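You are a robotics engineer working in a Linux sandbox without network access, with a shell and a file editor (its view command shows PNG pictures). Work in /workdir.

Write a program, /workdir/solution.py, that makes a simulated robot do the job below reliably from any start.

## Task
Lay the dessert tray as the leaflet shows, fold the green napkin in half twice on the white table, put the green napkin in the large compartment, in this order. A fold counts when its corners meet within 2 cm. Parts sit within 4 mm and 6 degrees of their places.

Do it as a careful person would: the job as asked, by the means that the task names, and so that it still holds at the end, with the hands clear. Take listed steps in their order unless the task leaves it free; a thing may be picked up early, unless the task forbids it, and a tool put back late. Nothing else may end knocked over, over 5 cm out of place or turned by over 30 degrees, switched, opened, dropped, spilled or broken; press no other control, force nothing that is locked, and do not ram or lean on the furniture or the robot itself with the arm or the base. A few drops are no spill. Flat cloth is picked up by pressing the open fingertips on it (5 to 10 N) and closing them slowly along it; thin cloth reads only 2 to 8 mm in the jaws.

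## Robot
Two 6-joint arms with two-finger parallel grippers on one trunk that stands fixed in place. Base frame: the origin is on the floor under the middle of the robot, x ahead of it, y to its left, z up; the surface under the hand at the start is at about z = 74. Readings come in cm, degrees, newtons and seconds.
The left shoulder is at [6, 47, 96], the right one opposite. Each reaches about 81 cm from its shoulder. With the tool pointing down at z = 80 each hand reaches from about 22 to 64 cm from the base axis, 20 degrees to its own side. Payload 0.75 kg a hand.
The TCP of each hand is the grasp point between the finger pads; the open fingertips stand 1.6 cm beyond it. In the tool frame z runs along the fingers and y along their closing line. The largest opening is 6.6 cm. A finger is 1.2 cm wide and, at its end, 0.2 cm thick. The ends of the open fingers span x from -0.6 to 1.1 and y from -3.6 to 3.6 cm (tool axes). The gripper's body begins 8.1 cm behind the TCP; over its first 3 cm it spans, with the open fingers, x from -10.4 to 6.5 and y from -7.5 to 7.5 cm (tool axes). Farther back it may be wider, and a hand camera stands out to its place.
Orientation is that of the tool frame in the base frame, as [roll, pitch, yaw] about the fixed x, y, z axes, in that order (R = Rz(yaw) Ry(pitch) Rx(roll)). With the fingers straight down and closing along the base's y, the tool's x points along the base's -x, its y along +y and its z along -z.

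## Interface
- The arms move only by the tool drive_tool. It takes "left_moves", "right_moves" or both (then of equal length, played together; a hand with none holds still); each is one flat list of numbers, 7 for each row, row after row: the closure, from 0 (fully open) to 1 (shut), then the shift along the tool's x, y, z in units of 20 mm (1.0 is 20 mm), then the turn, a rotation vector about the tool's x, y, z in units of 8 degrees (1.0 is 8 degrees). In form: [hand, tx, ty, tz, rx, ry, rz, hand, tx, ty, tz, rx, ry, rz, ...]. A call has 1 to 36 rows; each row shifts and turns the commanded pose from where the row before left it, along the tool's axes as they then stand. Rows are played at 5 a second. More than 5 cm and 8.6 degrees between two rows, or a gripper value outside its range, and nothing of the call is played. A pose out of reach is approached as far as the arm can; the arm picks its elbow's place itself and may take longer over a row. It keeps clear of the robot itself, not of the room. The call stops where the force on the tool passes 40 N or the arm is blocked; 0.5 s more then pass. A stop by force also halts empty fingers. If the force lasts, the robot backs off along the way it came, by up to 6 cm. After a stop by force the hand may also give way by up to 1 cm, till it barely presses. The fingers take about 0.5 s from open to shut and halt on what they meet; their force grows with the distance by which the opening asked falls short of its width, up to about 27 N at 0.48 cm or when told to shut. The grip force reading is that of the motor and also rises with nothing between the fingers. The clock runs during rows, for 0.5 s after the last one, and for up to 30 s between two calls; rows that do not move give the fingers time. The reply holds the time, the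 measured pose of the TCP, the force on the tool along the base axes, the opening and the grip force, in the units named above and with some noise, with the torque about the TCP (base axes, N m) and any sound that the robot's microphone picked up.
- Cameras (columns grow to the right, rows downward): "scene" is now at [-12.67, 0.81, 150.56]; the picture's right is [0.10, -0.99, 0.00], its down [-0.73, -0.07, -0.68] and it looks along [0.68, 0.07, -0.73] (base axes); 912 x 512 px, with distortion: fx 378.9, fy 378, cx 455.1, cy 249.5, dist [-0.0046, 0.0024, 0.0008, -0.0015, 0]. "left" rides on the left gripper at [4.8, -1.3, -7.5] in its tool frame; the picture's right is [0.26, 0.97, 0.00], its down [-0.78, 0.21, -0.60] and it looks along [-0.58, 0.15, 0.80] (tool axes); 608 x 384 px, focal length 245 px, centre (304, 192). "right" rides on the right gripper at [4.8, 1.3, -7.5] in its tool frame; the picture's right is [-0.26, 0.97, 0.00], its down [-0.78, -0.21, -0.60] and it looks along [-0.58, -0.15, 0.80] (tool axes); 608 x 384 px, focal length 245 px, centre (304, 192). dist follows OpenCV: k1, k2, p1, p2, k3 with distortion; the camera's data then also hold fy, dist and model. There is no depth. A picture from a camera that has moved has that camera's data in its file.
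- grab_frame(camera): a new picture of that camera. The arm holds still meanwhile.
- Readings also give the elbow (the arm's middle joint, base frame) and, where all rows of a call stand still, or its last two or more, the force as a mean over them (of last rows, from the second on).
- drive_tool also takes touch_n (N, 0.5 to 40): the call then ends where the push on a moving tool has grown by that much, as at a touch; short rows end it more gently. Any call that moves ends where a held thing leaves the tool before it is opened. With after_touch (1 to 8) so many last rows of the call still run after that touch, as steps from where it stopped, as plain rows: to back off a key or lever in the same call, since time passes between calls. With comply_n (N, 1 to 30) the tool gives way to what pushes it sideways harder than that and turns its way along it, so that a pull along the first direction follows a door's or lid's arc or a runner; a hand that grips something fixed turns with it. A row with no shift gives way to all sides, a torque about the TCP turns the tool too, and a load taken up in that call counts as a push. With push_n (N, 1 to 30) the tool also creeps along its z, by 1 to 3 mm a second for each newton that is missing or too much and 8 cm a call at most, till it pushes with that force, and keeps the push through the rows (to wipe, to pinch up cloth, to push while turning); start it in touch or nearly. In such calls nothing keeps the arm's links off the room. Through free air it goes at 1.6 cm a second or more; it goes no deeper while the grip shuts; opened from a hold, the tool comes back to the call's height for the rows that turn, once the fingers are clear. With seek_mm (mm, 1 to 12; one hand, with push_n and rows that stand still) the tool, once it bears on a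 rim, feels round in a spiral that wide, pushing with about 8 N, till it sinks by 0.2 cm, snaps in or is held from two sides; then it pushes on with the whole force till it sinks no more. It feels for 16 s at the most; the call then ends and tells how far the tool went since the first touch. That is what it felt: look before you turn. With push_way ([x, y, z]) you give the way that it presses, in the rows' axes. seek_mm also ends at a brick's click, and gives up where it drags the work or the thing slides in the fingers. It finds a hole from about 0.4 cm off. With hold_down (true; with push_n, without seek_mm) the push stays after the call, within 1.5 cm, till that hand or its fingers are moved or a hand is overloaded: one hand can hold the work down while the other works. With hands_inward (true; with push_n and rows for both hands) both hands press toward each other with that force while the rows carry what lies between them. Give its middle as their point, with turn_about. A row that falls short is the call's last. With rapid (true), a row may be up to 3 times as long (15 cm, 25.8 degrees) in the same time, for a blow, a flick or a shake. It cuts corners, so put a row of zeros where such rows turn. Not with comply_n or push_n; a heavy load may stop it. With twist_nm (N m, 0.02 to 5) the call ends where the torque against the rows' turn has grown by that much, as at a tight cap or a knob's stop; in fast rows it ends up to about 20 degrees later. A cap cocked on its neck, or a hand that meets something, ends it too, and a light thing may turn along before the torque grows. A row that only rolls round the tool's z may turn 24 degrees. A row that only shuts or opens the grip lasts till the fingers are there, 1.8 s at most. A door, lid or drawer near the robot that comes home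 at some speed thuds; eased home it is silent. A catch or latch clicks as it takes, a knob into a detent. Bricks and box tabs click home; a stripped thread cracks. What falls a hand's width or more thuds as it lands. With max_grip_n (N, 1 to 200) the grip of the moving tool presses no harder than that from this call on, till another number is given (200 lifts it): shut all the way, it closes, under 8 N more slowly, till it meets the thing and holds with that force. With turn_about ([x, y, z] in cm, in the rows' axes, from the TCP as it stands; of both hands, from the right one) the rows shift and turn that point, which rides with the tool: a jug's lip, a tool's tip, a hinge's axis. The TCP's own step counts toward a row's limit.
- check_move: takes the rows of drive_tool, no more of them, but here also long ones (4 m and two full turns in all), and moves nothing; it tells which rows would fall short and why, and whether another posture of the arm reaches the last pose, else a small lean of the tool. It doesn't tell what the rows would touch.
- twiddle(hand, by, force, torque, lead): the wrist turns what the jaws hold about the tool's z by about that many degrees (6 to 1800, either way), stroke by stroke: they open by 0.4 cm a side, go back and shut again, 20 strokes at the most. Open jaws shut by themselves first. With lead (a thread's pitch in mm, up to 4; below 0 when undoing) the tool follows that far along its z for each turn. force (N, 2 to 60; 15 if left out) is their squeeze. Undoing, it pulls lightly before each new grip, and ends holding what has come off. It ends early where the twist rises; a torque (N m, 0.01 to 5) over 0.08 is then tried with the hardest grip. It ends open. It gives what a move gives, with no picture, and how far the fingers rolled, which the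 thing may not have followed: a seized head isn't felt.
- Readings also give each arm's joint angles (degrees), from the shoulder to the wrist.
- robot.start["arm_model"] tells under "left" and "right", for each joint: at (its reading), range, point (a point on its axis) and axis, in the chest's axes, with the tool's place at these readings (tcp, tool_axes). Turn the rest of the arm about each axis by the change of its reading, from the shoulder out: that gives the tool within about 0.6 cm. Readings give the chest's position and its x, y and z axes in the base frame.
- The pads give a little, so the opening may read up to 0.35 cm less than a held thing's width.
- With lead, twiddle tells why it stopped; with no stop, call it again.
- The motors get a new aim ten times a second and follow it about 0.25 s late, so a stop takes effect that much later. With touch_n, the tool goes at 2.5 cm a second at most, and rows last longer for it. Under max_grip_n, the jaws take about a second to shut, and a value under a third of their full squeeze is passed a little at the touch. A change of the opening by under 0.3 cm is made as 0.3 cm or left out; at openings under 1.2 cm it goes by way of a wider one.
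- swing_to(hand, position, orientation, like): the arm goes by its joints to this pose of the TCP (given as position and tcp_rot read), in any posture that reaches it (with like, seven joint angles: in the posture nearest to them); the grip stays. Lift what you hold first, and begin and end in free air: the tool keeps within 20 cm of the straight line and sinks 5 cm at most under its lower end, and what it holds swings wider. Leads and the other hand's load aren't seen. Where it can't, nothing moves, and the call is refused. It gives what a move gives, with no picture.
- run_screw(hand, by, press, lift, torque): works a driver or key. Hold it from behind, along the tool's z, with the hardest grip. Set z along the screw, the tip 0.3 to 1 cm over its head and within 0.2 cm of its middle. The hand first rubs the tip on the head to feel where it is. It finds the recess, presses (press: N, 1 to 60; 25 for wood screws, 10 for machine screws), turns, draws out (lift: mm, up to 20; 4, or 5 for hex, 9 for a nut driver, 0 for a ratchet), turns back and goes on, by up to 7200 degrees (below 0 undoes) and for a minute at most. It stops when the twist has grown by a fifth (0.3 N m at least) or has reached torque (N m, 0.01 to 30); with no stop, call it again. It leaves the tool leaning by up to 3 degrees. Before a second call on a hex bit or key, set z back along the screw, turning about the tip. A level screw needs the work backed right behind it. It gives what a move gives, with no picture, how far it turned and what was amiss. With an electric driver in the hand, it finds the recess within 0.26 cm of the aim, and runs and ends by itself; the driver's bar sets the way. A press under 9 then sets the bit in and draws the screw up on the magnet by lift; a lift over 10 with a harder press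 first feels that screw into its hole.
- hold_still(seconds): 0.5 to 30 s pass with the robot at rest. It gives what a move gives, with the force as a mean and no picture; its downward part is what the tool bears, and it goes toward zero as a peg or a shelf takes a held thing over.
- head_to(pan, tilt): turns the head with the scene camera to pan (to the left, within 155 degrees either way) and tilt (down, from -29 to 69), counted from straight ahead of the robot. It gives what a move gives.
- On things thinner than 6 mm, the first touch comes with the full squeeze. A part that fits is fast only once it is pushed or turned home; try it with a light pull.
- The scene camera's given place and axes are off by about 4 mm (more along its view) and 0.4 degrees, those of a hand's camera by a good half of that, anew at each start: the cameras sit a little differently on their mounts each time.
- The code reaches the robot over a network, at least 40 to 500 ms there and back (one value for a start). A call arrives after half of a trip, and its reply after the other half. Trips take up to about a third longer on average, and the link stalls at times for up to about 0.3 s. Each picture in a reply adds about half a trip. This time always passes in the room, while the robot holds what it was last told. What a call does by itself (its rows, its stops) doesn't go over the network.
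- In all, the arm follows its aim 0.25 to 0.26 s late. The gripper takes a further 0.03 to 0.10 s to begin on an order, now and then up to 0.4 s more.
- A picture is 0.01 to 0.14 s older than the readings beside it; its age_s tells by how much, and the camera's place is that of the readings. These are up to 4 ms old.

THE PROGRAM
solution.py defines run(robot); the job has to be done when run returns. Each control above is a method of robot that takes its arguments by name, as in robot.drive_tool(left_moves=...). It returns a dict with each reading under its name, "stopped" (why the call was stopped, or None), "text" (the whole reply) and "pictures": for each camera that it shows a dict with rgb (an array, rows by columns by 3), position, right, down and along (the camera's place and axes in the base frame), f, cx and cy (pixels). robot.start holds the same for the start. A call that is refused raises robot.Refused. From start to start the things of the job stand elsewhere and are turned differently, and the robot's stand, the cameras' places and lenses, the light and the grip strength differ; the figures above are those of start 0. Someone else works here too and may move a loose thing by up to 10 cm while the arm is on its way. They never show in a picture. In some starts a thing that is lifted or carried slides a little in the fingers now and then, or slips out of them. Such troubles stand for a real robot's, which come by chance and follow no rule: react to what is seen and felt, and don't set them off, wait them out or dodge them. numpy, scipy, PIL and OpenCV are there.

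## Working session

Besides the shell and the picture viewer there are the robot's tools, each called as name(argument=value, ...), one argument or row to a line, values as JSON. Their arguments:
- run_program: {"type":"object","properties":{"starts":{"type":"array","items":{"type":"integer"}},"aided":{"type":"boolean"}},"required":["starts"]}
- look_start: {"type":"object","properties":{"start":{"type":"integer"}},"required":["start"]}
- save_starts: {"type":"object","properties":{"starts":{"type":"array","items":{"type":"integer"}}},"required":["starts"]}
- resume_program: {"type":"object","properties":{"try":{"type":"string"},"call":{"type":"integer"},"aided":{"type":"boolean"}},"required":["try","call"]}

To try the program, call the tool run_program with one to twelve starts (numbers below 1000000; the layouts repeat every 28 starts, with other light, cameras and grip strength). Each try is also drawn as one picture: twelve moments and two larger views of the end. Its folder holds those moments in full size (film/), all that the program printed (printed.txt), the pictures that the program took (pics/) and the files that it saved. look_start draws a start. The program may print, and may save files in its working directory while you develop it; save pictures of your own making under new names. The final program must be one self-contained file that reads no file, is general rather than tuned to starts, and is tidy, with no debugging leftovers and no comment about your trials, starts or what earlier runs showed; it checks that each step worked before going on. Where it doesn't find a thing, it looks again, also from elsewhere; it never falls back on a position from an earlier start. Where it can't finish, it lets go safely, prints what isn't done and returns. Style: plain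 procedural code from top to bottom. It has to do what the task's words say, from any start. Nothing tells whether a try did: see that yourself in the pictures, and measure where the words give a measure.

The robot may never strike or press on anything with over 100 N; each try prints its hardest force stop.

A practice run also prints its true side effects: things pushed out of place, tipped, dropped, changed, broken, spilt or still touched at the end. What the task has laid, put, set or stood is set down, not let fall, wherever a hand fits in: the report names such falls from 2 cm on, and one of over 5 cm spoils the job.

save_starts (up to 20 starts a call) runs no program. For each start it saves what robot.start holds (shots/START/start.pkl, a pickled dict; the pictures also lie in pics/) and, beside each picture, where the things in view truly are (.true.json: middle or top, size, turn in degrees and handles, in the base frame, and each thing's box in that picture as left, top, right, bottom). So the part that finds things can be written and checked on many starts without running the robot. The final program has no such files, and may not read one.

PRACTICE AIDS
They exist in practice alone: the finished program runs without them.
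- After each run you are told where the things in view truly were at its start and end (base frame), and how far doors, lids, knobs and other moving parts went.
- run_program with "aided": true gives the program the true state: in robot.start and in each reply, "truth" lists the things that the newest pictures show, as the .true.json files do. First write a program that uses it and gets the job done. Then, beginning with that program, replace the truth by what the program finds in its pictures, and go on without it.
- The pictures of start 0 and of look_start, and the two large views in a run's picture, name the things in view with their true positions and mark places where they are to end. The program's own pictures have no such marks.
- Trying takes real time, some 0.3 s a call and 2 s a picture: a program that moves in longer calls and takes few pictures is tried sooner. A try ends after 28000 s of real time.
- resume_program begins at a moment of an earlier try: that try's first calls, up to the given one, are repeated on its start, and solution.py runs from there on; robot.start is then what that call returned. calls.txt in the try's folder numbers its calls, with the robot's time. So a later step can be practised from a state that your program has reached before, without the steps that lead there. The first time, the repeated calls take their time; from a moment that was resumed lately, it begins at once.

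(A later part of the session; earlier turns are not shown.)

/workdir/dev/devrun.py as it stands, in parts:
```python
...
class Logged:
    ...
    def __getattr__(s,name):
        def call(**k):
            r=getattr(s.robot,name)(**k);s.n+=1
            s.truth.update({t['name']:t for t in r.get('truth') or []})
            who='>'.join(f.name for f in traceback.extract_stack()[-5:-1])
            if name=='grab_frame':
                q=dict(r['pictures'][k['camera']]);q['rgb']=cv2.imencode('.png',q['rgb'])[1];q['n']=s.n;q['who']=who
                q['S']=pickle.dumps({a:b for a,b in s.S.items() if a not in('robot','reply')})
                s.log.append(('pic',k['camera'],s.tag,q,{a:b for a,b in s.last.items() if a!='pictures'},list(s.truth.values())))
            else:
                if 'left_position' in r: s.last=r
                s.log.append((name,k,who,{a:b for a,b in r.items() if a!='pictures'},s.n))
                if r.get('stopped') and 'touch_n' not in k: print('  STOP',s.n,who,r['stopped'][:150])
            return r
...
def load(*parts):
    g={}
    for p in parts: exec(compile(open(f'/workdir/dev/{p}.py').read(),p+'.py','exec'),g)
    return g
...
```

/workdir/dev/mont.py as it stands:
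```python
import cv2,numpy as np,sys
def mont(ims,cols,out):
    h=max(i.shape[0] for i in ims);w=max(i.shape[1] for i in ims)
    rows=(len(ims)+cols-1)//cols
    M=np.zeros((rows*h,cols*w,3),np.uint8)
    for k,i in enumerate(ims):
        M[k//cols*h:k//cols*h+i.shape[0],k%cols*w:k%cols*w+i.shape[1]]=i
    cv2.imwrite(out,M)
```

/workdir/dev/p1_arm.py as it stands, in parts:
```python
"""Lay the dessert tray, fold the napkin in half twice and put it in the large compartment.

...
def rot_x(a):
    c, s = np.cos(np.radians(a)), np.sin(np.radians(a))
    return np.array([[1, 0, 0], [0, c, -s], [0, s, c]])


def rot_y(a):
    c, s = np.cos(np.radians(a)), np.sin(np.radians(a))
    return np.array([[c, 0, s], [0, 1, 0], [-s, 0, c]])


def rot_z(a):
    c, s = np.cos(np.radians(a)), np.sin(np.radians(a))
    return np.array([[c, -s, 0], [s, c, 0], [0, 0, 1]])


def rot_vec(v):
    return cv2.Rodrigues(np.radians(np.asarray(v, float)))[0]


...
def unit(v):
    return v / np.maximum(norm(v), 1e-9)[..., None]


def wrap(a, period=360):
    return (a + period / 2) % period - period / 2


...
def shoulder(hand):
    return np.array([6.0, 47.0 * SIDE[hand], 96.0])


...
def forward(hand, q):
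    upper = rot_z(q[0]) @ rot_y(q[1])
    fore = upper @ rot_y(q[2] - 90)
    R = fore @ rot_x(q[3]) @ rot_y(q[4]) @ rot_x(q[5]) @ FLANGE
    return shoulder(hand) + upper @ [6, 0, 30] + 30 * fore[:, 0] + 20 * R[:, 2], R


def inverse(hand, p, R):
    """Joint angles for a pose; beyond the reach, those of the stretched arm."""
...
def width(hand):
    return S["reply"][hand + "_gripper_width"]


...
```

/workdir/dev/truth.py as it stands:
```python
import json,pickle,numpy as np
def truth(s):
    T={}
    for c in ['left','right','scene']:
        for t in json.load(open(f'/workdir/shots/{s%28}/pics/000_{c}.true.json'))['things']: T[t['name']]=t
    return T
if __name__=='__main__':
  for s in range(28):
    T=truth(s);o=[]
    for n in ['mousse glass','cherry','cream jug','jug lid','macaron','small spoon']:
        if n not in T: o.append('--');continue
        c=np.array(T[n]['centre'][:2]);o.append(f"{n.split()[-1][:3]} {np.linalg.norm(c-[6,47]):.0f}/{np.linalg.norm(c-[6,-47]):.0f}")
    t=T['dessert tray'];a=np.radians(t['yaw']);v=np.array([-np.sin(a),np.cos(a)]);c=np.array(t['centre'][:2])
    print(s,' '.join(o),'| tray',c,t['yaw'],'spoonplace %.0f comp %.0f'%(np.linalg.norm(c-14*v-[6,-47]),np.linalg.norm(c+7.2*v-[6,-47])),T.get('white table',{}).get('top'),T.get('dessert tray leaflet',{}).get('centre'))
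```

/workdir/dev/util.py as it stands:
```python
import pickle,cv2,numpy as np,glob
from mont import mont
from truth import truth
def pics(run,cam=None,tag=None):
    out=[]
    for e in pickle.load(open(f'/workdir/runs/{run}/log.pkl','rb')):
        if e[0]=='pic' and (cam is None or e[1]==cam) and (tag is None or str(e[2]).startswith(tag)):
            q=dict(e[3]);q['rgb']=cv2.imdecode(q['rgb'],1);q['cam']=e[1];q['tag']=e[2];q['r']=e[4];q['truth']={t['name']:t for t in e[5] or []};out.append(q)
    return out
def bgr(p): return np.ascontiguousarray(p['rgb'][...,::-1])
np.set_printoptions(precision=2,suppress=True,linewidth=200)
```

View /workdir/dev/a.png

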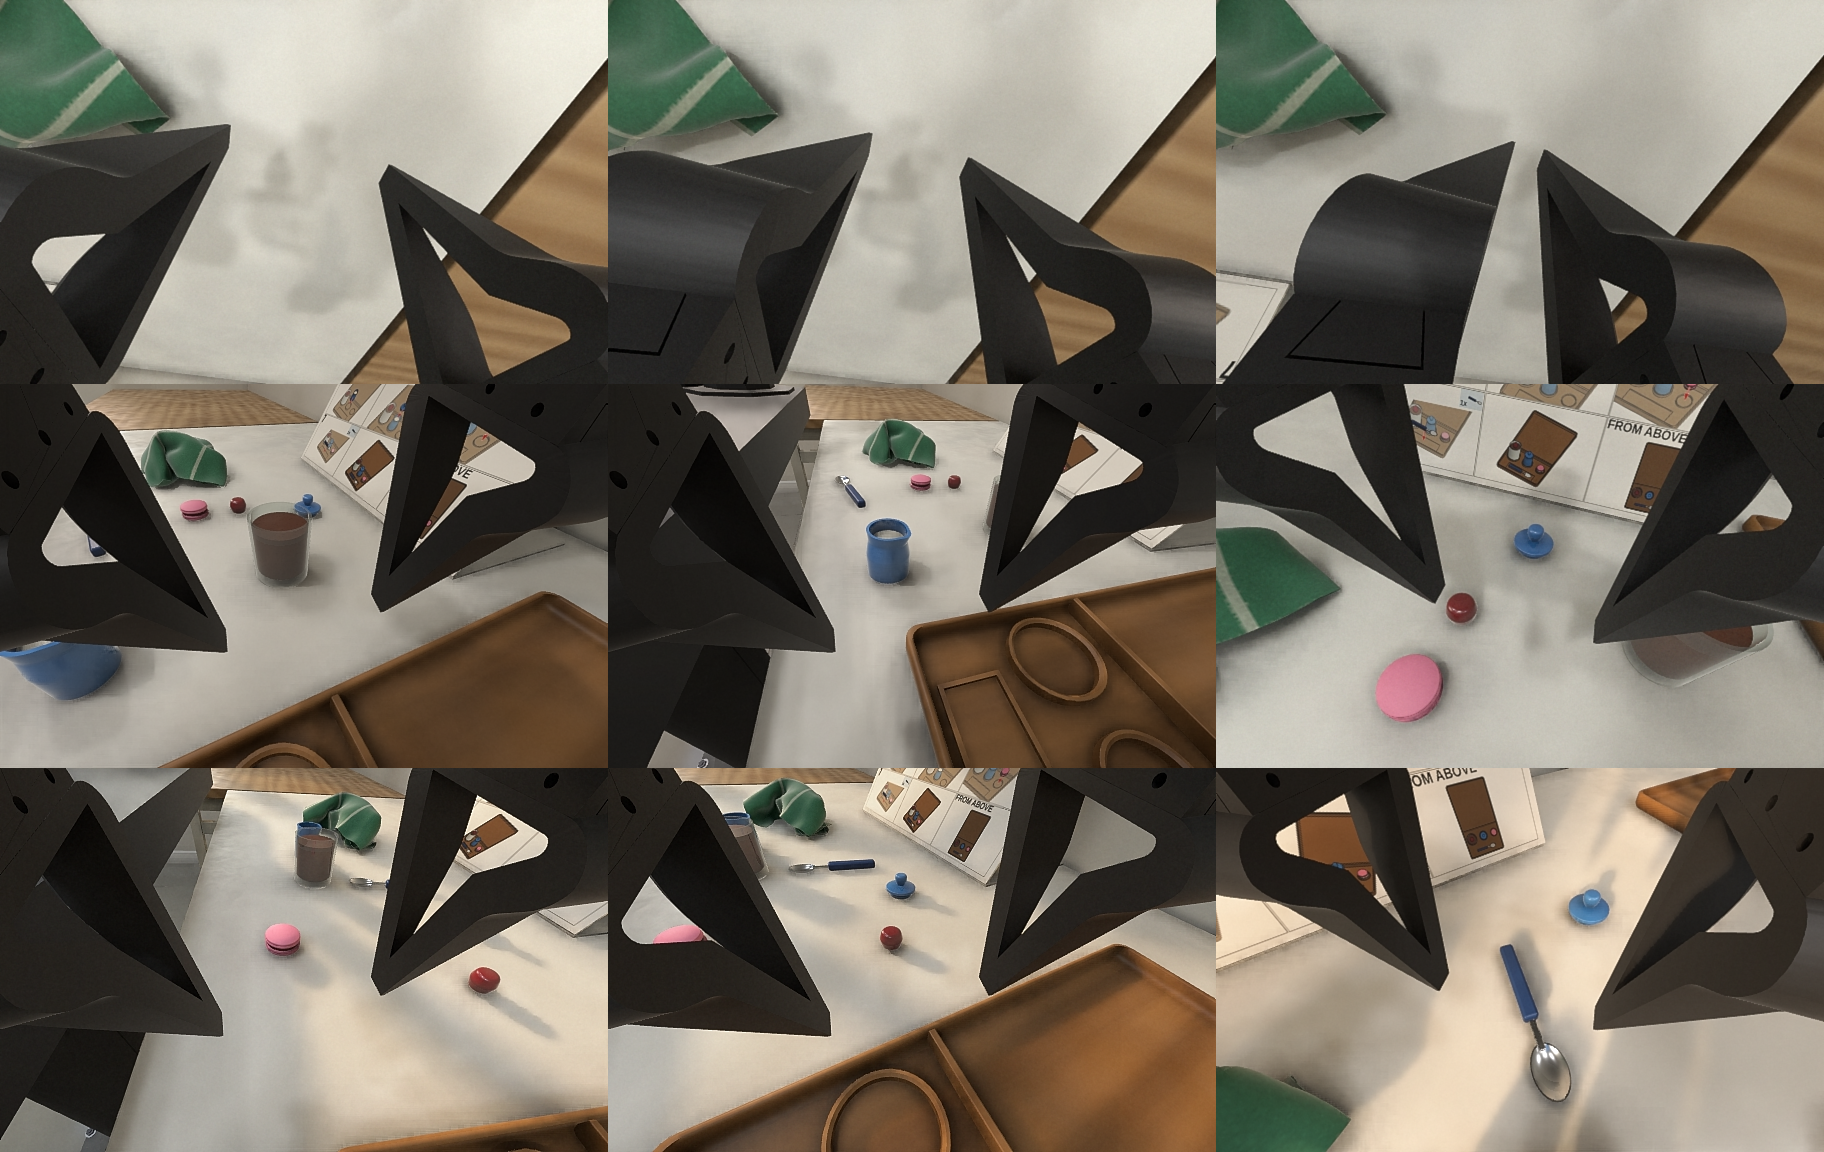

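```bash
cd /workdir/dev; cat > p2_see.py <<'E'
# ---------------------------------------------------------------- pictures

# A finger's two outline edges, from its tip backward: tool x, distance from the gripping face, tool z.
FINGER_EDGES = np.array([[[0.6, 0.2, 1.6], [1.3, 1.0, -1.4]], [[-0.6, 0.0, 1.6], [-0.6, 0.0, -1.4]]])


def given_axes(shot):
    u, _, v = np.linalg.svd(np.column_stack([shot["right"], shot["down"], shot["along"]]))
    return u @ v


def prepare(camera, shot):
    """A picture without distortion and colour cast, in which the table's brightness is about 1."""
    lens = np.array([[shot["f"], 0, shot["cx"] - 0.5], [0, shot.get("fy", shot["f"]), shot["cy"] - 0.5],
                     [0, 0, 1]])
    rgb = np.asarray(shot["rgb"], np.float32)
    if shot.get("dist") is not None:
        maps = cv2.initUndistortRectifyMap(lens, np.array(shot["dist"], float), None, lens,
                                           rgb.shape[1::-1], cv2.CV_32FC1)
        rgb = np.clip(cv2.remap(rgb, *maps, cv2.INTER_CUBIC, borderMode=cv2.BORDER_REPLICATE), 0, 255)
    rgb = cv2.GaussianBlur(rgb, (0, 0), 0.7)
    some = rgb[::4, ::4].reshape(-1, 3)
    pale = some[(some.min(1) > 0.62 * some.max(1)) & (some[:, 1] > 80) & (some.max(1) < 250)]
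    if len(pale) > 300:
        S["white"][camera] = np.median(pale[pale[:, 1] >= np.median(pale[:, 1])], axis=0)
    rgb = rgb / S["white"][camera]
    red, green, blue = np.moveaxis(np.log(rgb + 0.06), 2, 0)
    pic = {"camera": camera, "lens": lens, "rgb": rgb, "light": rgb @ np.float32([0.3, 0.6, 0.1]),
           "warm": red - blue, "rosy": red + blue - 2 * green, "green": green - np.maximum(red, blue - 0.1),
           "given": (np.array(shot["position"], float), given_axes(shot))}
    pic["wood"] = ((pic["warm"] > 0.38) & (green - blue > 0.15)).astype(np.float32)
    pic["fingers"] = np.zeros(rgb.shape[:2], np.float32)
    if camera in SIDE:
        offset, turn = S["mount"][camera]
        R = pic["given"][1] @ turn.T
        pic["joints"], pic["gap"] = inverse(camera, pic["given"][0] - R @ offset, R), width(camera)
        for side in (-1, 1):
            (a, a2), (b, b2) = project(pic, finger_edges(pic, side), mount(camera, S["error"][camera]))
            wedge = np.int32([a + 900 * unit(a2 - a), a, b, b + 900 * unit(b2 - b)])
            cv2.fillPoly(pic["fingers"], [wedge], 1.0)
        dark = (pic["light"] < 0.5) & (np.ptp([red, green, blue], axis=0) < 0.14)
        dark = ndimage.binary_opening(dark, np.ones((7, 7)))
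        knuckles = dark & (ndimage.distance_transform_edt(pic["fingers"] == 0) < 70)
        pic["fingers"] = cv2.dilate(np.maximum(pic["fingers"], knuckles), np.ones((5, 5)))
    pic["eye"] = eye(pic, S["error"][camera])
    return pic


def look(camera):
    return prepare(camera, S["robot"].grab_frame(camera=camera)["pictures"][camera])


def mount(hand, error):
    """A hand camera's true place and axes in its tool frame."""
    offset, turn = S["mount"][hand]
    return offset + error[6:9], rot_vec(error[9:12]) @ turn


def eye(pic, error):
    """The true place and axes of the camera that took the picture."""
    if pic["camera"] not in SIDE:
        return pic["given"][0] + error[:3], rot_vec(error[3:]) @ pic["given"][1]
    p, R = forward(pic["camera"], pic["joints"] + error[:6])
    offset, turn = mount(pic["camera"], error)
    return p + R @ offset, R @ turn


def project(pic, points, view=None):
    place, axes = pic["eye"] if view is None else view
    q = (points - place) @ axes @ pic["lens"].T
    return np.where(q[..., 2:] > 0.5, q[..., :2] / np.maximum(q[..., 2:], 0.5), -1e4)


def on_level(pic, pixels, z, view=None):
    """Where the rays through the pixels reach the height z."""
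    place, axes = pic["eye"] if view is None else view
    pixels = np.asarray(pixels, float)
    rays = np.concatenate([pixels, np.ones_like(pixels[..., :1])], -1) @ (axes @ np.linalg.inv(pic["lens"])).T
    return place + rays * (z - place[2]) / np.minimum(rays[..., 2:], -1e-3)


def sample(layer, pixels, outside=0.0):
    return ndimage.map_coordinates(layer, [pixels[..., 1], pixels[..., 0]], order=1, cval=outside)


def across(pic, points, along, outward, view=None):
    """Pixels of points on an edge, the edge's outward normals there and the pixels to a cm outward."""
    pixels = project(pic, points, view)
    run = unit(project(pic, points + 0.05 * along, view) - pixels)
    normals = np.stack([run[:, 1], -run[:, 0]], 1)
    scale = np.sum((project(pic, points + 0.05 * outward, view) - pixels) * normals, 1) / 0.05
    return pixels, normals * np.sign(scale)[:, None], abs(scale)


def snap(pixels, normals, reach, response, least):
    """Shift each pixel along its normal to where response(pixels) peaks; also which of them found one."""
    steps = np.arange(-reach, reach + 0.1, 0.5)
    values = response(pixels[:, None] + steps[:, None] * normals[:, None])
    best, each = values.argmax(1), np.arange(len(pixels))
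    k = np.clip(best, 1, len(steps) - 2)
    before, peak, after = values[each, k - 1], values[each, k], values[each, k + 1]
    shift = steps[k] + np.clip(0.25 * (before - after) / np.minimum(before + after - 2 * peak, -1e-6), -1, 1)
    return pixels + shift[:, None] * normals, (k == best) & (peak > least)


def finger_edges(pic, side):
    return (FINGER_EDGES + [0, pic["gap"] / 2, 0]) * [1, side, 1]


def match_fingers(pics, reach=18):
    """Points on the fingers' edges (tool frame), with the pixels and normals at which they are seen."""
    pic, light = pics[0], np.mean([p["light"] for p in pics], axis=0)
    points, along, outward = [], [], []
    for side in (-1, 1):
        edges = finger_edges(pic, side)
        for edge, other in (edges, edges[::-1]):
            for t in np.linspace(0.1, 0.9, 6):
                points.append(edge[0] + t * (edge[1] - edge[0]))
                along.append(edge[1] - edge[0])
                outward.append(edge[1] - other[1])
    view = mount(pic["camera"], S["error"][pic["camera"]])
    pixels, normals, _ = across(pic, np.array(points), np.array(along), np.array(outward), view)
    n = normals[:, None]
    pixels, ok = snap(pixels, normals, reach,
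                      lambda q: (sample(light, q + n) - sample(light, q - n))
                      * (sample(light, q - 3 * n) < 0.5), 0.06)
    return np.array(points)[ok], pixels[ok], normals[ok]


# ---------------------------------------------------------------- the tray

TRAY_HALF = np.array([11.3, 18.5])
TRAY_FLOOR = 0.5
RINGS = [(-7.0, 3.0, 1.11, 0.4), (0.5, 2.405, 1.11, 0.4), (7.4, 2.117, 0.81, 0.2)]   # u, radius, top, width
RING_ROW = -8.52
COMPARTMENT = np.array([0.0, 7.2, TRAY_FLOOR])
RIM_TOP, RIM_FOOT = -1, -2


def tray_outline():
    """Points on the tray's ridges and outer edges (tray frame), their normals and each ridge's width."""
    rows = []
    for u, radius, top, wide in RINGS:
        for a in np.arange(0, 360, 12):
            rows.append([*([u, RING_ROW, top] + radius * rot_z(a)[:, 0]), *rot_z(a)[:, 0], wide])
    lines = [((-9.5, -3.785, 1.77), (9.5, -3.785, 1.77), (0, 1, 0), 0.6, 20)]
    for s in (-1, 1):
        v = -15.01 + 2.05 * s
        lines.append(((-6, v, 0.79), (6, v, 0.79), (0, 1, 0), 0.25, 14))
        lines.append(((6.94 * s, -16.4, 0.79), (6.94 * s, -13.6, 0.79), (1, 0, 0), 0.25, 5))
        for kind, z, inset in ((RIM_TOP, 1.64, 0.0), (RIM_FOOT, 0.1, 0.17)):
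            u, v = s * (TRAY_HALF - inset)
            lines.append(((u, -16.5, z), (u, 16.5, z), (s, 0, 0), kind, 28))
            lines.append(((-9.3, v, z), (9.3, v, z), (0, s, 0), kind, 16))
    for a, b, normal, kind, count in lines:
        rows += [[*point, *normal, kind] for point in np.linspace(a, b, count)]
    rows = np.array(rows, float)
    return rows[:, :3], rows[:, 3:6], rows[:, 6]


TRAY_POINTS, TRAY_NORMALS, TRAY_KINDS = tray_outline()


def from_tray(points, tray=None):
    tray = S["tray"] if tray is None else tray
    return np.asarray(points, float) @ rot_z(tray[2]).T + at(tray, TABLE)


def in_tray(points):
    return (np.asarray(points, float) - at(S["tray"], TABLE)) @ rot_z(S["tray"][2])


def match_tray(pic, view, tray, reach):
    """The tray's points that the picture shows, with the pixels and normals at which it shows them."""
    points, outward = from_tray(TRAY_POINTS, tray), TRAY_NORMALS @ rot_z(tray[2]).T
    pixels, normals, scale = across(pic, points, np.cross(outward, UP), outward, view)
    facing = np.sum((view[0] - points) * outward, 1) / (view[0][2] - TABLE)
    shown = (TRAY_KINDS > 0) | np.where(TRAY_KINDS == RIM_TOP, facing < 0, facing > 0.25)
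    light, wood, n = pic["light"], pic["wood"], normals[:, None]
    crest = np.clip(0.3 * TRAY_KINDS * scale, 0, 5)[:, None, None] * n
    flank = np.clip(0.5 * TRAY_KINDS * scale + 1.2, 1.5, 8)[:, None, None] * n

    def response(q):
        a, b = (sample(light, q + s * crest) - sample(light, q + s * flank) for s in (-1, 1))
        ridge = (np.minimum(a, b) / 2 + (a + b) / 4) / (sample(light, q) + 0.03)
        ridge *= sample(wood, q + flank) * sample(wood, q - flank)
        rim = (sample(light, q + n) - sample(light, q - n)) * 0.5
        rim *= sample(wood, q - 4 * n) * (1 - sample(wood, q + 4 * n, 1))
        return np.where(TRAY_KINDS[:, None] > 0, ridge, rim) * (sample(pic["fingers"], q, 1) == 0)

    pixels, ok = snap(pixels, normals, reach, response, 0.03)
    return TRAY_POINTS[ok & shown], pixels[ok & shown], normals[ok & shown]


def misfit(pic, view, points, pixels, normals):
    return np.sum((project(pic, points, view) - pixels) * normals, 1)


def tamed(residuals, scale):
    """Residuals whose squares grow only slowly beyond scale, so that wrong matches count little."""
    return np.sign(residuals) * scale * np.sqrt(np.log1p((residuals / scale) ** 2))


def fit_tray(pic, tray, reaches, slack=(1e-3, 1e-3), view=None):
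    """Fit the tray's place and turn; the camera may give way by slack (cm, degrees)."""
    place, axes = pic["eye"] if view is None else view
    x = np.zeros(9)
    spread = np.repeat([3.0, *slack], 3)

    def view_of(x):
        return place + x[3:6], rot_vec(x[6:]) @ axes

    for reach in reaches:
        points, pixels, normals = match_tray(pic, view_of(x), tray + x[:3], reach)

        def residuals(x):
            off = misfit(pic, view_of(x), from_tray(points, tray + x[:3]), pixels, normals)
            return np.r_[tamed(off, reach / 5), x / spread]

        fit = least_squares(residuals, x, max_nfev=15)
        x = fit.x
    good = abs(fit.fun[:-9]) < 0.6
    return tray + x[:3], view_of(x), (points[good], pixels[good], normals[good])


CELL = 0.25                                     # cm to a cell of the maps of the table
MAP_ORIGIN = np.array([15.0, -75.0])
MAP_XY = MAP_ORIGIN + CELL * np.stack(np.mgrid[:340, :620], -1)


def from_above(pic, layer, z, outside=0.0):
    """A layer of the picture as a map of the level z; rows run along x, columns along y."""
    return sample(layer.astype(np.float32), project(pic, np.dstack([MAP_XY, np.full(MAP_XY.shape[:2], z)])),
                  outside)


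def find_tray(pic):
    """Search the scene picture for the tray; None if it is not seen."""
    wood = ndimage.binary_opening(from_above(pic, pic["wood"], TABLE + 1) > 0.5, iterations=2)
    labels, count = ndimage.label(ndimage.binary_fill_holes(wood))
    fits = []
    for k in 1 + np.flatnonzero(np.bincount(labels.ravel(), minlength=count + 1)[1:] * CELL ** 2 > 350):
        middle, size, turn = cv2.minAreaRect(MAP_XY[labels == k].astype(np.float32))
        if abs(np.sort(size) - 2 * TRAY_HALF - 1).max() < 4:
            for half_turn in (0, 180):
                guess = np.array([*middle, wrap(turn + half_turn + 90 * (size[0] > size[1]))])
                tray, _, matches = fit_tray(pic, guess, (6, 4, 2.5), (0.1, 0.1))
                fits.append((len(matches[0]), list(tray)))
    return np.array(max(fits)[1]) if fits and max(fits)[0] > 60 else None


def sight_tray(pic):
    """Match the tray in a hand camera's picture whose axes may be off by several degrees."""
    grid = np.stack(np.mgrid[4:pic["light"].shape[1]:8, 4:pic["light"].shape[0]:8], -1).reshape(-1, 2)
    grid = grid[sample(pic["fingers"], grid) == 0]
    wood, (place, axes) = sample(pic["wood"], grid) > 0.5, pic["eye"]

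    def overlap(turn):
        seen = in_tray(on_level(pic, grid, TABLE + 1, (place, axes @ rot_vec(turn))))
        return np.sum((abs(seen[:, :2]) < TRAY_HALF + 0.2).all(1) == wood)

    turn = max(itertools.product(range(-8, 9, 2), range(-8, 9, 2), range(-6, 7, 3)), key=overlap)
    return fit_tray(pic, S["tray"], (14, 10, 7, 5, 3, 2.5), (0.5, 3), (place, axes @ rot_vec(turn)))[2]


def adjust(pics, matches):
    """Find the tray's place, the joints' offsets and the cameras' true mounts that explain all matches."""
    fingers = {hand: [pic for pic in pics if pic["camera"] == hand] for hand in SIDE}
    fingers = {hand: (own[0], match_fingers(own)) for hand, own in fingers.items() if own}
    arm = [1.2, 0.3, 0.3, 3.0, 1.2, 3.0] + [0.2] * 3 + [0.25] * 3
    spread = np.array([3.0] * 3 + [0.5] * 3 + [0.4] * 3 + 2 * arm)
    tray = S["tray"].copy()

    def errors(x):
        return {"scene": x[3:9], "left": x[9:21], "right": x[21:33]}

    def residuals(x):
        error, parts = errors(x), [x / spread]
        for pic, (points, pixels, normals) in zip(pics, matches):
            view = eye(pic, error[pic["camera"]])
            parts.append(0.8 * tamed(misfit(pic, view, from_tray(points, tray + x[:3]), pixels, normals), scale))
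        for hand, (pic, edges) in fingers.items():
            parts.append(tamed(misfit(pic, mount(hand, error[hand]), *edges), scale))
        return np.concatenate(parts)

    x = np.r_[0, 0, 0, S["error"]["scene"], S["error"]["left"], S["error"]["right"]]
    for scale in (10.0, 3.0, 1.0):
        x = least_squares(residuals, x, x_scale=spread, max_nfev=12).x
    S["tray"], S["error"] = tray + x[:3], errors(x)
    for pic in pics:
        pic["eye"] = eye(pic, S["error"][pic["camera"]])


def begin(robot):
    S.clear()
    S.update(robot=robot, reply=robot.start, mount={}, lead={}, closure={}, error={"scene": np.zeros(6)},
             white={camera: np.float32([180, 180, 180]) for camera in ("scene", *SIDE)})
    for hand in SIDE:
        S["lead"][hand], S["closure"][hand], S["error"][hand] = np.zeros(6), 0.0, np.zeros(12)
        (p, R), shot = tcp(hand), robot.start["pictures"][hand]
        S["mount"][hand] = R.T @ (np.array(shot["position"]) - p), R.T @ given_axes(shot)
E
cat > off.py <<'E'
"""offline helpers"""
import devrun,types,os
from util import *
G=devrun.load(*[p for p in ['p1_arm','p2_see','p3_parts','p4_lay','p5_cloth','p6_run'] if os.path.exists(f'/workdir/dev/{p}.py')]);globals().update({k:v for k,v in G.items() if not k.startswith('__')})
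def start(s):
    d=pickle.load(open(f'/workdir/shots/{s}/start.pkl','rb'));begin(types.SimpleNamespace(start=d));return d
def prep(p,restore=False):
    if restore: S.update(pickle.loads(p['S']))
    S['reply']=p['r'];return prepare(p['cam'],p)
E
cat > fit6.py <<'E'
from off import *
D=[]
for s in range(28):
    d=start(s)
    for h in SIDE:
        P=[prepare(h,d['pictures'][h])]
        if h=='left' and s in(11,16,20,21): P+=[prep(p) for p in pics(f'006_start{s}',tag='f')[:5]];S['reply']=d
        D.append([h,S['mount'][h],np.zeros(12),[{k:p[k] for k in('camera','light','lens','gap')} for p in P]])
E=G['FINGER_EDGES']
for it,reach in enumerate((30,24,18,12,8,5,5,4)):
    H=np.eye(8)*.1;b=np.zeros(8);al=[]
    for d in D:
        h=d[0];S['mount'][h]=d[1];S['error'][h]=d[2];M=[match_fingers([p],reach) for p in d[3]]
        def res(x):
            r=[]
            for p,(pt,px,n) in zip(d[3],M):
                t=((1.6-pt[:,2])/3)[:,None];e=(pt[:,0]<0).astype(int);dd=x[6:].reshape(2,2,2);q=pt.copy()
                q[:,:2]+=(dd[e,0]*(1-t)+dd[e,1]*t)*np.c_[np.ones(len(pt)),np.sign(pt[:,1])]
                r.append(tamed(misfit(p,mount(h,np.r_[np.zeros(6),x[:6]]),q,px,n),reach/6))
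            return np.r_[np.concatenate(r),x[:6]/.22]
        x=least_squares(lambda x:res(np.r_[x,np.zeros(8)]),d[2][6:]).x;d[2][6:]=x;x=np.r_[x,np.zeros(8)];r=res(x)
        J=np.array([(res(x+1e-4*e)-r)/1e-4 for e in np.eye(14)]).T;Q=np.eye(len(r))-J[:,:6]@np.linalg.pinv(J[:,:6]);H+=J[:,6:].T@Q@J[:,6:];b+=J[:,6:].T@Q@r;al+=list(r[:-6])
    E[:,:,:2]-=np.linalg.solve(H,b).reshape(2,2,2)*.8
    print(np.round(E[:,:,:2],3).tolist(),np.median(np.abs(al)))
X=np.array([d[2][6:] for d in D]);print(X[::2].mean(0),X[1::2].mean(0),X.std(0));print(X[[1,5,17,25]])
E
python3 fit6.py
```

```text
[[[0.823, 0.164], [1.434, 1.303]], [[-0.263, -0.005], [-0.922, 0.179]]] 0.7534088534344437
[[[0.862, 0.143], [1.47, 1.411]], [[-0.128, -0.016], [-1.068, 0.249]]] 0.4149855873433463
[[[0.858, 0.163], [1.462, 1.458]], [[-0.125, -0.008], [-1.146, 0.277]]] 0.18280318001842086
[[[0.854, 0.169], [1.457, 1.474]], [[-0.111, -0.008], [-1.159, 0.281]]] 0.12709476804522774
[[[0.852, 0.175], [1.456, 1.475]], [[-0.108, -0.007], [-1.164, 0.284]]] 0.10376765488029394
[[[0.853, 0.173], [1.456, 1.478]], [[-0.105, -0.007], [-1.162, 0.284]]] 0.09591247794267432
[[[0.853, 0.174], [1.457, 1.477]], [[-0.105, -0.007], [-1.163, 0.284]]] 0.09711968069877124
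[[[0.854, 0.174], [1.457, 1.478]], [[-0.102, -0.007], [-1.161, 0.284]]] 0.09444411031888157
[-0.   -0.01  0.03  0.01  0.01 -0.02] [ 0.01  0.04 -0.03 -0.02 -0.01  0.03] [0.22 0.15 0.2  0.05 0.03 0.07]
[[-0.24  0.2   0.23 -0.04 -0.04 -0.02]
 [-0.01 -0.07  0.07 -0.05  0.01  0.09]
 [ 0.12 -0.09 -0.09  0.   -0.02  0.06]
 [-0.13 -0.06 -0.09 -0.05 -0.01  0.14]]
```

```bash
cd /workdir/dev; sed -i 's/^FINGER_EDGES = .*/FINGER_EDGES = np.array([[[0.854, 0.174, 1.6], [1.457, 1.478, -1.4]],\n                         [[-0.102, -0.007, 1.6], [-1.161, 0.284, -1.4]]])/' p2_see.py
cat > t1.py <<'E'
from off import *
import time
ims={};cal={}
for s in (11,16,20,21):
    start(s);t=time.time();run=f'006_start{s}';sc=prep(pics(run,'scene')[0]);S['tray']=find_tray(sc);T=truth(s)
    print(s,S['tray'],T['dessert tray']['centre'],T['dessert tray']['yaw'])
    P=[prep(p) for p in pics(run,tag='cal')];M=[fit_tray(sc,S['tray'],(2.5,),(.1,.1))[2]]+[sight_tray(p) for p in P];P=[sc]+P
    print([len(m[0]) for m in M]);adjust(P,M);M=[match_tray(p,p['eye'],S['tray'],3) for p in P];adjust(P,M)
    print([len(m[0]) for m in M],np.array([np.median(abs(misfit(p,p['eye'],from_tray(m[0]),*m[1:]))) for p,m in zip(P,M)]));print(S['tray'],S['error'],round(time.time()-t))
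    cal[s]=(S['tray'],S['error'])
    for p in pics(run):
        if p['tag'] in T:
            q=prep(p);c=at(T[p['tag']]['centre'],74);d=unit(at(c-q['eye'][0],0));r=np.cross(d,UP);v=unit(c+[0,0,2]-q['eye'][0])
            if p['tag'] in('cherry','macaron'):
                px=project(q,c+[0,0,1]);m=(q['rosy']>.3);lab,_=ndimage.label(m);k=lab[int(px[1]),int(px[0])];y,x=np.nonzero(ndimage.binary_fill_holes(lab==k));print('   ',p['cam'],p['tag'],(on_level(q,[x.mean(),y.mean()],75)-c)[:2],end='')
            a,b=np.meshgrid(np.arange(-3.5,3.5,.025),np.arange(8,-1.5,-.025));uv=project(q,c+a[...,None]*r+b[...,None]*UP)
            im=cv2.remap(bgr(p),uv.astype(np.float32),None,cv2.INTER_CUBIC);im[::40,::4]=(0,255,0);im[::4,20::40]=(0,255,0)
            cv2.putText(im,'%.0f'%np.degrees(np.arcsin(-v[2])),(5,20),0,.7,(0,0,255),2);ims.setdefault(p['tag'],[]).append((-v[2],im))
    print()
pickle.dump(cal,open('cal6.pkl','wb'))
mont([sorted(ims[n],key=lambda a:a[0])[k][1] for k in (0,1,4) for n in ims],6,'a.png')
E
python3 t1.py
```

```text
11 [ 50.26 -27.86 -88.02] [48.8, -26.7, 75.0] -87.0
[109, 200, 173, 29, 193, 191, 167, 156, 178, 188, 190, 175, 162]
[159, 190, 173, 72, 197, 192, 174, 173, 188, 201, 201, 191, 175] [0.24 0.18 0.2  0.46 0.34 0.17 0.25 0.27 0.16 0.22 0.19 0.22 0.18]
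[ 48.93 -26.05 -86.59] {'scene': array([-0.15,  0.32, -0.58,  0.19,  0.65,  0.68]), 'left': array([ 1.36,  0.1 ,  0.08, -1.38,  2.91,  2.76,  0.18, -0.19,  0.09,  0.02, -0.03,  0.  ]), 'right': array([-0.47, -0.13,  0.29,  3.37, -1.31,  1.83,  0.3 , -0.07, -0.31, -0.23, -0.47,  0.07])} 4
    left cherry [-0.54  0.55]    left cherry [-0.47  0.61]    left cherry [-0.55  0.48]    left macaron [-0.53  0.54]    left macaron [-0.51  0.7 ]
16 [ 45.88 -36.44 -91.32] [45.5, -36.1, 75.0] -91.0
[167, 182, 176, 21, 199, 184, 167, 131, 165, 148, 164, 156, 132]
[172, 189, 176, 93, 200, 184, 171, 163, 191, 180, 184, 181, 153] [0.23 0.16 0.23 0.47 0.25 0.19 0.18 0.24 0.21 0.33 0.22 0.28 0.22]
[ 45.86 -36.3  -91.12] {'scene': array([-0.14,  0.02, -0.12,  0.  , -0.07,  0.11]), 'left': array([-0.12, -0.09,  0.12,  0.09, -0.68, -0.35,  0.09,  0.09,  0.17,  0.07, -0.11,  0.01]), 'right': array([ 0.94,  0.17,  0.08, -3.39, -1.01, -2.88,  0.2 ,  0.09,  0.06, -0.17, -0.12,  0.23])} 3
    right cherry [ 0.42 -0.2 ]    right cherry [0.38 0.09]    right cherry [ 0.5 -0.2]    right macaron [ 0.37 -0.29]    right macaron [ 0.32 -0.27]    left cherry [ 0.26 -0.07]    left cherry [ 0.31 -0.02]    left cherry [ 0.23 -0.25]    left macaron [ 0.22 -0.01]    left macaron [0.3  0.04]
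20 [ 49.16 -33.46 -91.63] [49.3, -33.7, 75.0] -91.0
[143, 200, 171, 32, 193, 164, 167, 146, 171, 161, 158, 169, 134]
[181, 208, 174, 87, 203, 170, 171, 183, 198, 173, 169, 197, 156] [0.29 0.28 0.18 0.38 0.21 0.29 0.27 0.31 0.29 0.32 0.18 0.15 0.23]
[ 49.22 -33.24 -90.85] {'scene': array([-0.19, -0.  ,  0.28, -0.23,  0.13,  0.57]), 'left': array([ 0.36,  0.06,  0.29, -0.01,  1.9 ,  0.2 ,  0.39, -0.15, -0.17,  0.09, -0.06, -0.17]), 'right': array([ 0.16,  0.18,  0.05,  0.87, -0.4 ,  2.16, -0.03, -0.2 , -0.2 , -0.2 ,  0.29,  0.16])} 3
    right cherry [-0.25  0.42]    right cherry [-0.26  0.46]    right cherry [-0.26  0.35]    right macaron [-0.29  0.22]    right macaron [-0.28  0.07]    left macaron [-0.37  0.49]    left macaron [-0.24  0.73]
21 [  48.26  -41.35 -101.85] [48.5, -42.2, 75.0] -101.0
[137, 168, 168, 137, 184, 155, 154, 98, 145, 136, 140, 154, 121]
[169, 186, 175, 155, 198, 165, 162, 129, 170, 162, 177, 183, 136] [0.31 0.31 0.38 0.42 0.26 0.34 0.34 0.46 0.31 0.3  0.24 0.24 0.32]
[  49.18  -41.99 -101.27] {'scene': array([ 0.47, -0.59, -0.16, -0.29, -0.15,  0.34]), 'left': array([ 0.07,  0.16, -0.06, -0.39, -1.31,  3.79,  0.6 , -0.02, -0.05, -0.05, -0.2 ,  0.02]), 'right': array([ 1.56,  0.29, -0.24, -3.48, -2.19, -0.97, -0.26,  0.04,  0.02, -0.34, -0.12,  0.06])} 4
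    right cherry [0.55 0.3 ]    right cherry [0.66 0.39]    right cherry [0.46 0.2 ]
```

View /workdir/dev/a.png

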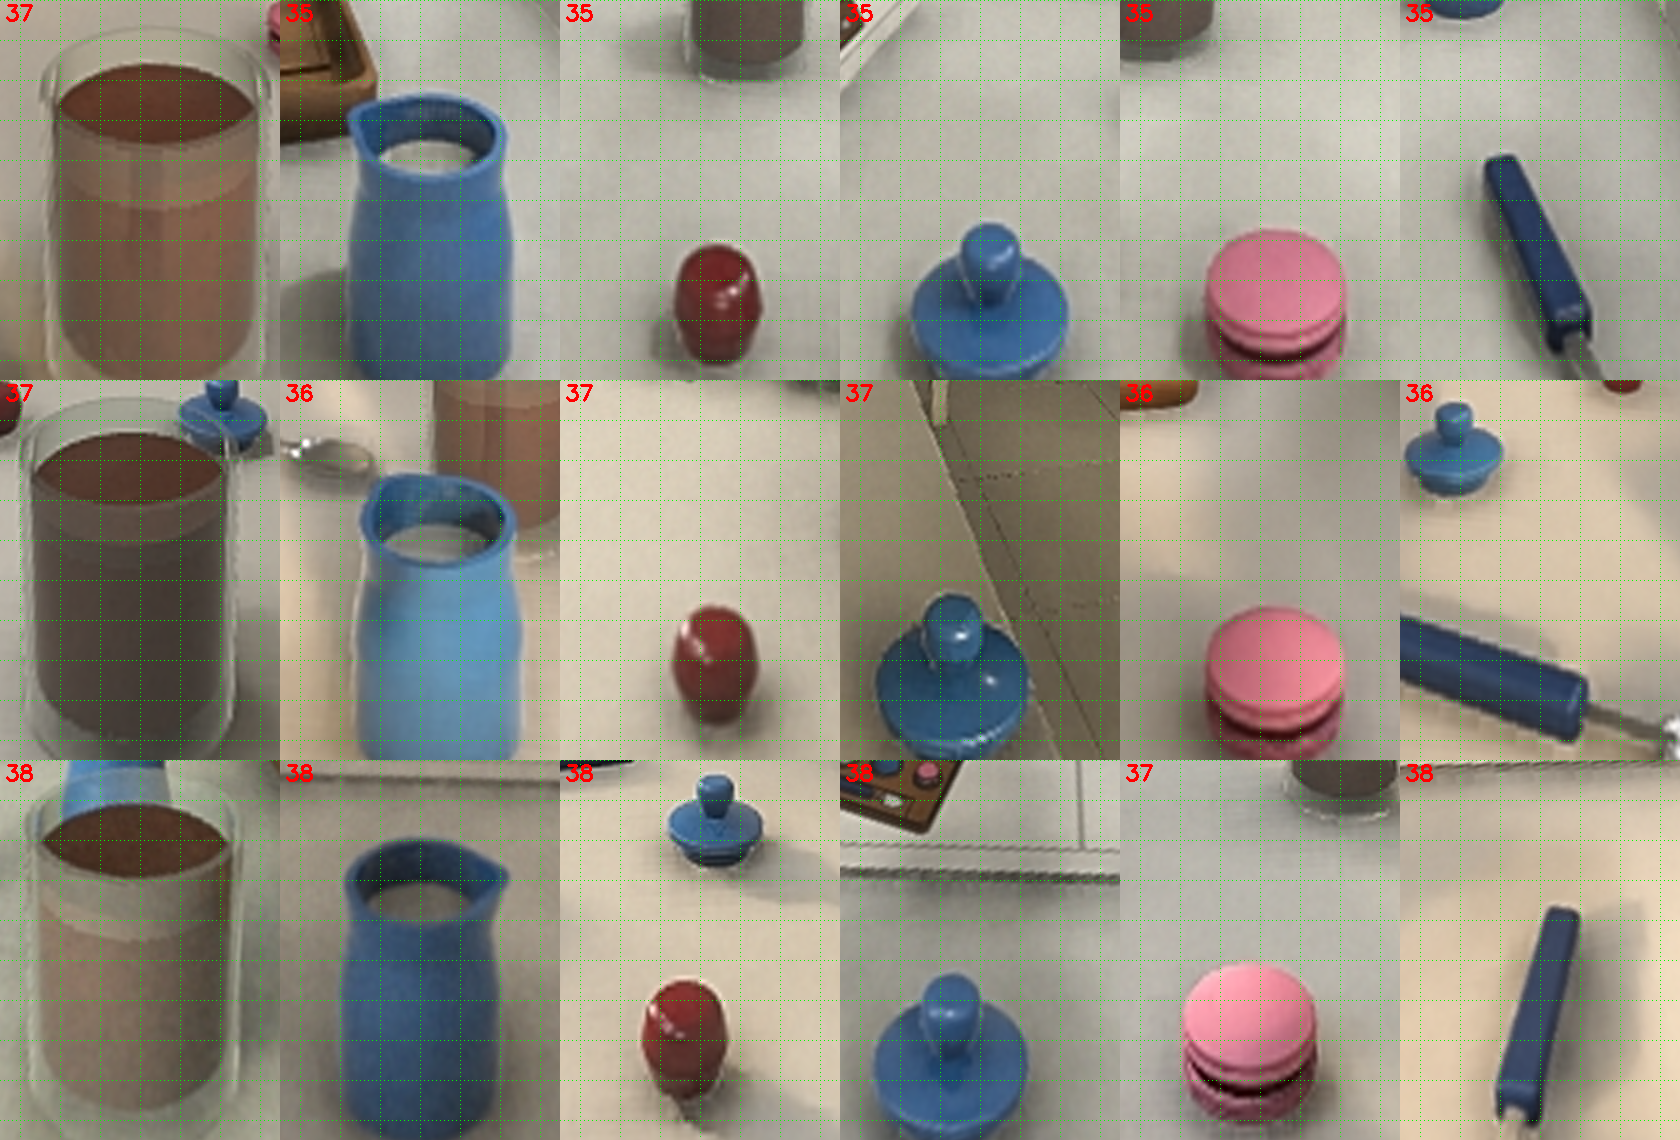

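```bash
cd /workdir/dev; cat > t2.py <<'E'
from off import *
cal=pickle.load(open('cal6.pkl','rb'));OUT={};bad=[]
for run,s in [('004',0),('004',2),('004',8),('004',12),('006',11),('006',16),('006',20),('006',21)]:
    start(s);run=f'{run}_start{s}';T=truth(s);t=T['dessert tray'];S['tray']=np.array([*t['centre'][:2],t['yaw']])
    if s in cal: S['tray'],S['error']=cal[s]
    for p in pics(run):
        if p['cam']=='scene' or p['tag'] in('f','leaf'): continue
        q=prep(p);m=sight_tray(q) if s not in cal else fit_tray(q,S['tray'],(7,5,3,2.5),(.5,1))[2]
        if len(m[0])<100 and p['tag']=='cal': bad+=[bgr(p),cv2.cvtColor((q['wood']*150+q['fingers']*100).astype(np.uint8),8)]
        if len(m[0])<100: m=[a[:0] for a in m]
        lm=[]
        if s in cal:
          for n in('cherry','macaron'):
            px=project(q,np.array(T[n]['centre']))
            if not(20<px[0]<588 and 20<px[1]<364):continue
            lab,_=ndimage.label(q['rosy']>.3);k=lab[int(px[1]),int(px[0])];M=ndimage.binary_fill_holes(lab==k)
            if k==0 or q['fingers'][ndimage.binary_dilation(M,iterations=2)].any() or M[[0,-1]].any() or p['tag']!=n:continue
            y,x=np.nonzero(M);lm.append((np.array(T[n]['centre']),np.array([x.mean(),y.mean()])))
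        OUT.setdefault((s,p['cam']),[S['mount'][p['cam']],[],[]])[1].append(({k:q[k] for k in('lens','joints','gap','camera')},m,lm,pickle.loads(p['S'])['lead'][p['cam']] if 'S' in p else np.zeros(6)))
        OUT[s,p['cam']][2].append({k:q[k] for k in('lens','light','gap','camera')})
    for h in SIDE:
        if (s,h) in OUT: OUT[s,h][2]=match_fingers(OUT[s,h][2])
pickle.dump(OUT,open('cal7.pkl','wb'));mont(bad[:4],2,'a.png')
E
python3 t2.py; cat > t3.py <<'E'
from off import *
OUT=pickle.load(open('cal7.pkl','rb'))
def fk(h,q,x):
    up=rot_y(q[1]);fo=up@rot_y(q[2]-90);z=(fo@rot_x(q[3])@rot_y(q[4]))[:,0];e=(up@[6,0,30])[0];w=30*fo[0,0]
    g=np.array([0,(2.4*e+1.2*w+8*z[0])/100,(1.2*w+8*z[0])/40,np.cross(z,-UP)@fo[:,0],np.cross(z,-UP)@(fo@rot_x(q[3]))[:,1],0])
    q=q+x[:6]+g*x[15:21]
    up=rot_vec([x[21],x[22],0])@rot_z(q[0])@rot_y(q[1]);fo=up@rot_y(q[2]-90);R=fo@rot_x(q[3])@rot_y(q[4])@rot_x(q[5])@FLANGE
    return shoulder(h)+x[12:15]+up@[6,0,30+x[23]]+(30+x[24])*fo[:,0]+(20+x[25])*R[:,2],R
base=np.r_[1.5,1,1,3,2,3,[.25]*6,[1e-3]*14,.03,.03,.3]
def var(**k):
    b=base.copy()
    for n,v in k.items(): b[{'base':slice(12,15),'flex':slice(15,21),'tilt':slice(21,23),'len':slice(23,26)}[n]]=v
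    return b
for (s,h),(mt,D,fe) in OUT.items():
    S['mount']={h:mt};t=truth(s)['dessert tray'];tray=np.array([*t['centre'][:2],t['yaw']]);o=[]
    for nm,sp in [('none',base),('base',var(base=.5)),('flex',var(flex=1)),('tilt',var(tilt=.5)),('len',var(len=.3)),('b+f',var(base=.5,flex=1)),('all',var(base=.5,flex=1,tilt=.5,len=.3))]:
        def res(x):
            r=[x/sp,tamed(misfit(D[0][0],mount(h,x),*fe),sc)];off,tn=mount(h,x)
            for p,m,lm,lead in D:
                P,R=fk(h,p['joints'],x);v=(P+R@off,R@tn);r.append(tamed(misfit(p,v,from_tray(m[0],tray+x[26:]),*m[1:]),sc))
                for c,px in lm:r.append(tamed(project(p,c,v)-px,sc*2))
            return np.concatenate(r)
        x=np.zeros(29)
        for sc in(20,1): r=least_squares(res,x,x_scale=sp,max_nfev=12);x=r.x
        o.append(f'{nm} {2*r.cost:.0f}')
        if nm=='all':print(s,h,o,'\n   ',x[:6],x[12:15],x[16:20],x[21:23],x[23:26],x[28:])
E
python3 t3.py
```

```text
0 right ['none 951', 'base 752', 'flex 770', 'tilt 796', 'len 775', 'b+f 726', 'all 527'] 
    [-0.64  0.24 -0.5   2.51  1.62 -1.47] [ 0.42 -0.32 -0.22] [-0.21  0.08 -0.   -0.11] [0.51 0.21] [-0.05  0.06 -0.17] [-0.12]
2 right ['none 690', 'base 689', 'flex 660', 'tilt 560', 'len 654', 'b+f 650', 'all 519'] 
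    [-0.45 -0.24  0.21  0.85 -0.13 -1.43] [ 0.17  0.08 -0.13] [-0.04 -0.14  0.52  0.04] [0.2  0.51] [-0.1  -0.19 -0.26] [0.03]
8 right ['none 499', 'base 445', 'flex 461', 'tilt 473', 'len 460', 'b+f 422', 'all 408'] 
    [ 0.82  0.05  0.33 -2.14 -0.4   3.79] [ 0.13  0.16 -0.11] [0.22 0.13 0.15 0.05] [ 0.02 -0.45] [-0.04  0.1   0.05] [0.01]
12 right ['none 474', 'base 458', 'flex 456', 'tilt 425', 'len 458', 'b+f 454', 'all 400'] 
    [-0.76  0.07  0.18  2.72 -0.32 -0.82] [ 0.1  -0.2  -0.24] [-0.23 -0.21 -0.5  -0.15] [0.3  0.24] [-0.01 -0.11 -0.16] [-0.02]
11 right ['none 178', 'base 108', 'flex 126', 'tilt 126', 'len 99', 'b+f 101', 'all 82'] 
    [-0.58 -0.23 -0.04  3.3  -1.39  2.24] [-0.   -0.52 -0.07] [-0.19  0.45 -0.39  0.21] [0.26 0.13] [-0.37 -0.15 -0.29] [-0.12]
11 left ['none 374', 'base 228', 'flex 350', 'tilt 370', 'len 288', 'b+f 224', 'all 215'] 
    [ 0.54 -0.08  0.02 -1.39  2.98  2.67] [ 0.92 -0.05  0.08] [ 0.04  0.07 -0.02 -0.09] [0.22 0.08] [ 0.11 -0.   -0.01] [-0.3]
16 right ['none 152', 'base 82', 'flex 118', 'tilt 141', 'len 125', 'b+f 78', 'all 75'] 
    [ 0.89 -0.12 -0.16 -3.5  -0.59 -2.87] [-0.41  0.29 -0.26] [ 0.27 -0.26  0.31  0.36] [-0.06  0.15] [ 0.06 -0.12  0.14] [-0.06]
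16 left ['none 207', 'base 194', 'flex 202', 'tilt 189', 'len 205', 'b+f 192', 'all 172'] 
    [-0.06 -0.74  0.25  0.02 -0.4  -0.16] [-0.26  0.08 -0.13] [ 0.14 -0.1  -0.15 -0.18] [0.41 0.33] [ 0.14  0.05 -0.15] [-0.18]
20 right ['none 117', 'base 108', 'flex 108', 'tilt 112', 'len 106', 'b+f 99', 'all 82'] 
    [-0.37  0.04  0.18  0.78 -0.09  1.94] [-0.23 -0.27 -0.02] [ 0.15 -0.54 -0.4   0.16] [0.36 0.07] [0.04 0.12 0.28] [-0.06]
20 left ['none 297', 'base 235', 'flex 268', 'tilt 284', 'len 220', 'b+f 214', 'all 169'] 
    [ 0.11 -0.03 -0.13 -0.09  2.28  0.2 ] [ 0.49 -0.28 -0.04] [-0.22 -0.23 -0.33 -0.14] [0.85 0.37] [ 0.26 -0.14 -0.25] [-0.12]
21 right ['none 452', 'base 169', 'flex 217', 'tilt 327', 'len 192', 'b+f 148', 'all 136'] 
    [ 1.21  0.18 -0.34 -3.53 -1.87 -1.55] [-0.76 -0.08 -0.1 ] [ 0.06 -0.1   1.04 -0.12] [0.24 0.09] [-0.09  0.1   0.13] [-0.02]
21 left ['none 88', 'base 85', 'flex 86', 'tilt 82', 'len 87', 'b+f 83', 'all 75'] 
    [-0.03 -0.2   0.13 -0.68 -1.08  3.67] [-0.44 -0.41 -0.18] [ 0.44 -0.17  0.12 -0.21] [ 0.17 -0.45] [-0.03 -0.06 -0.15] [-0.35]
```

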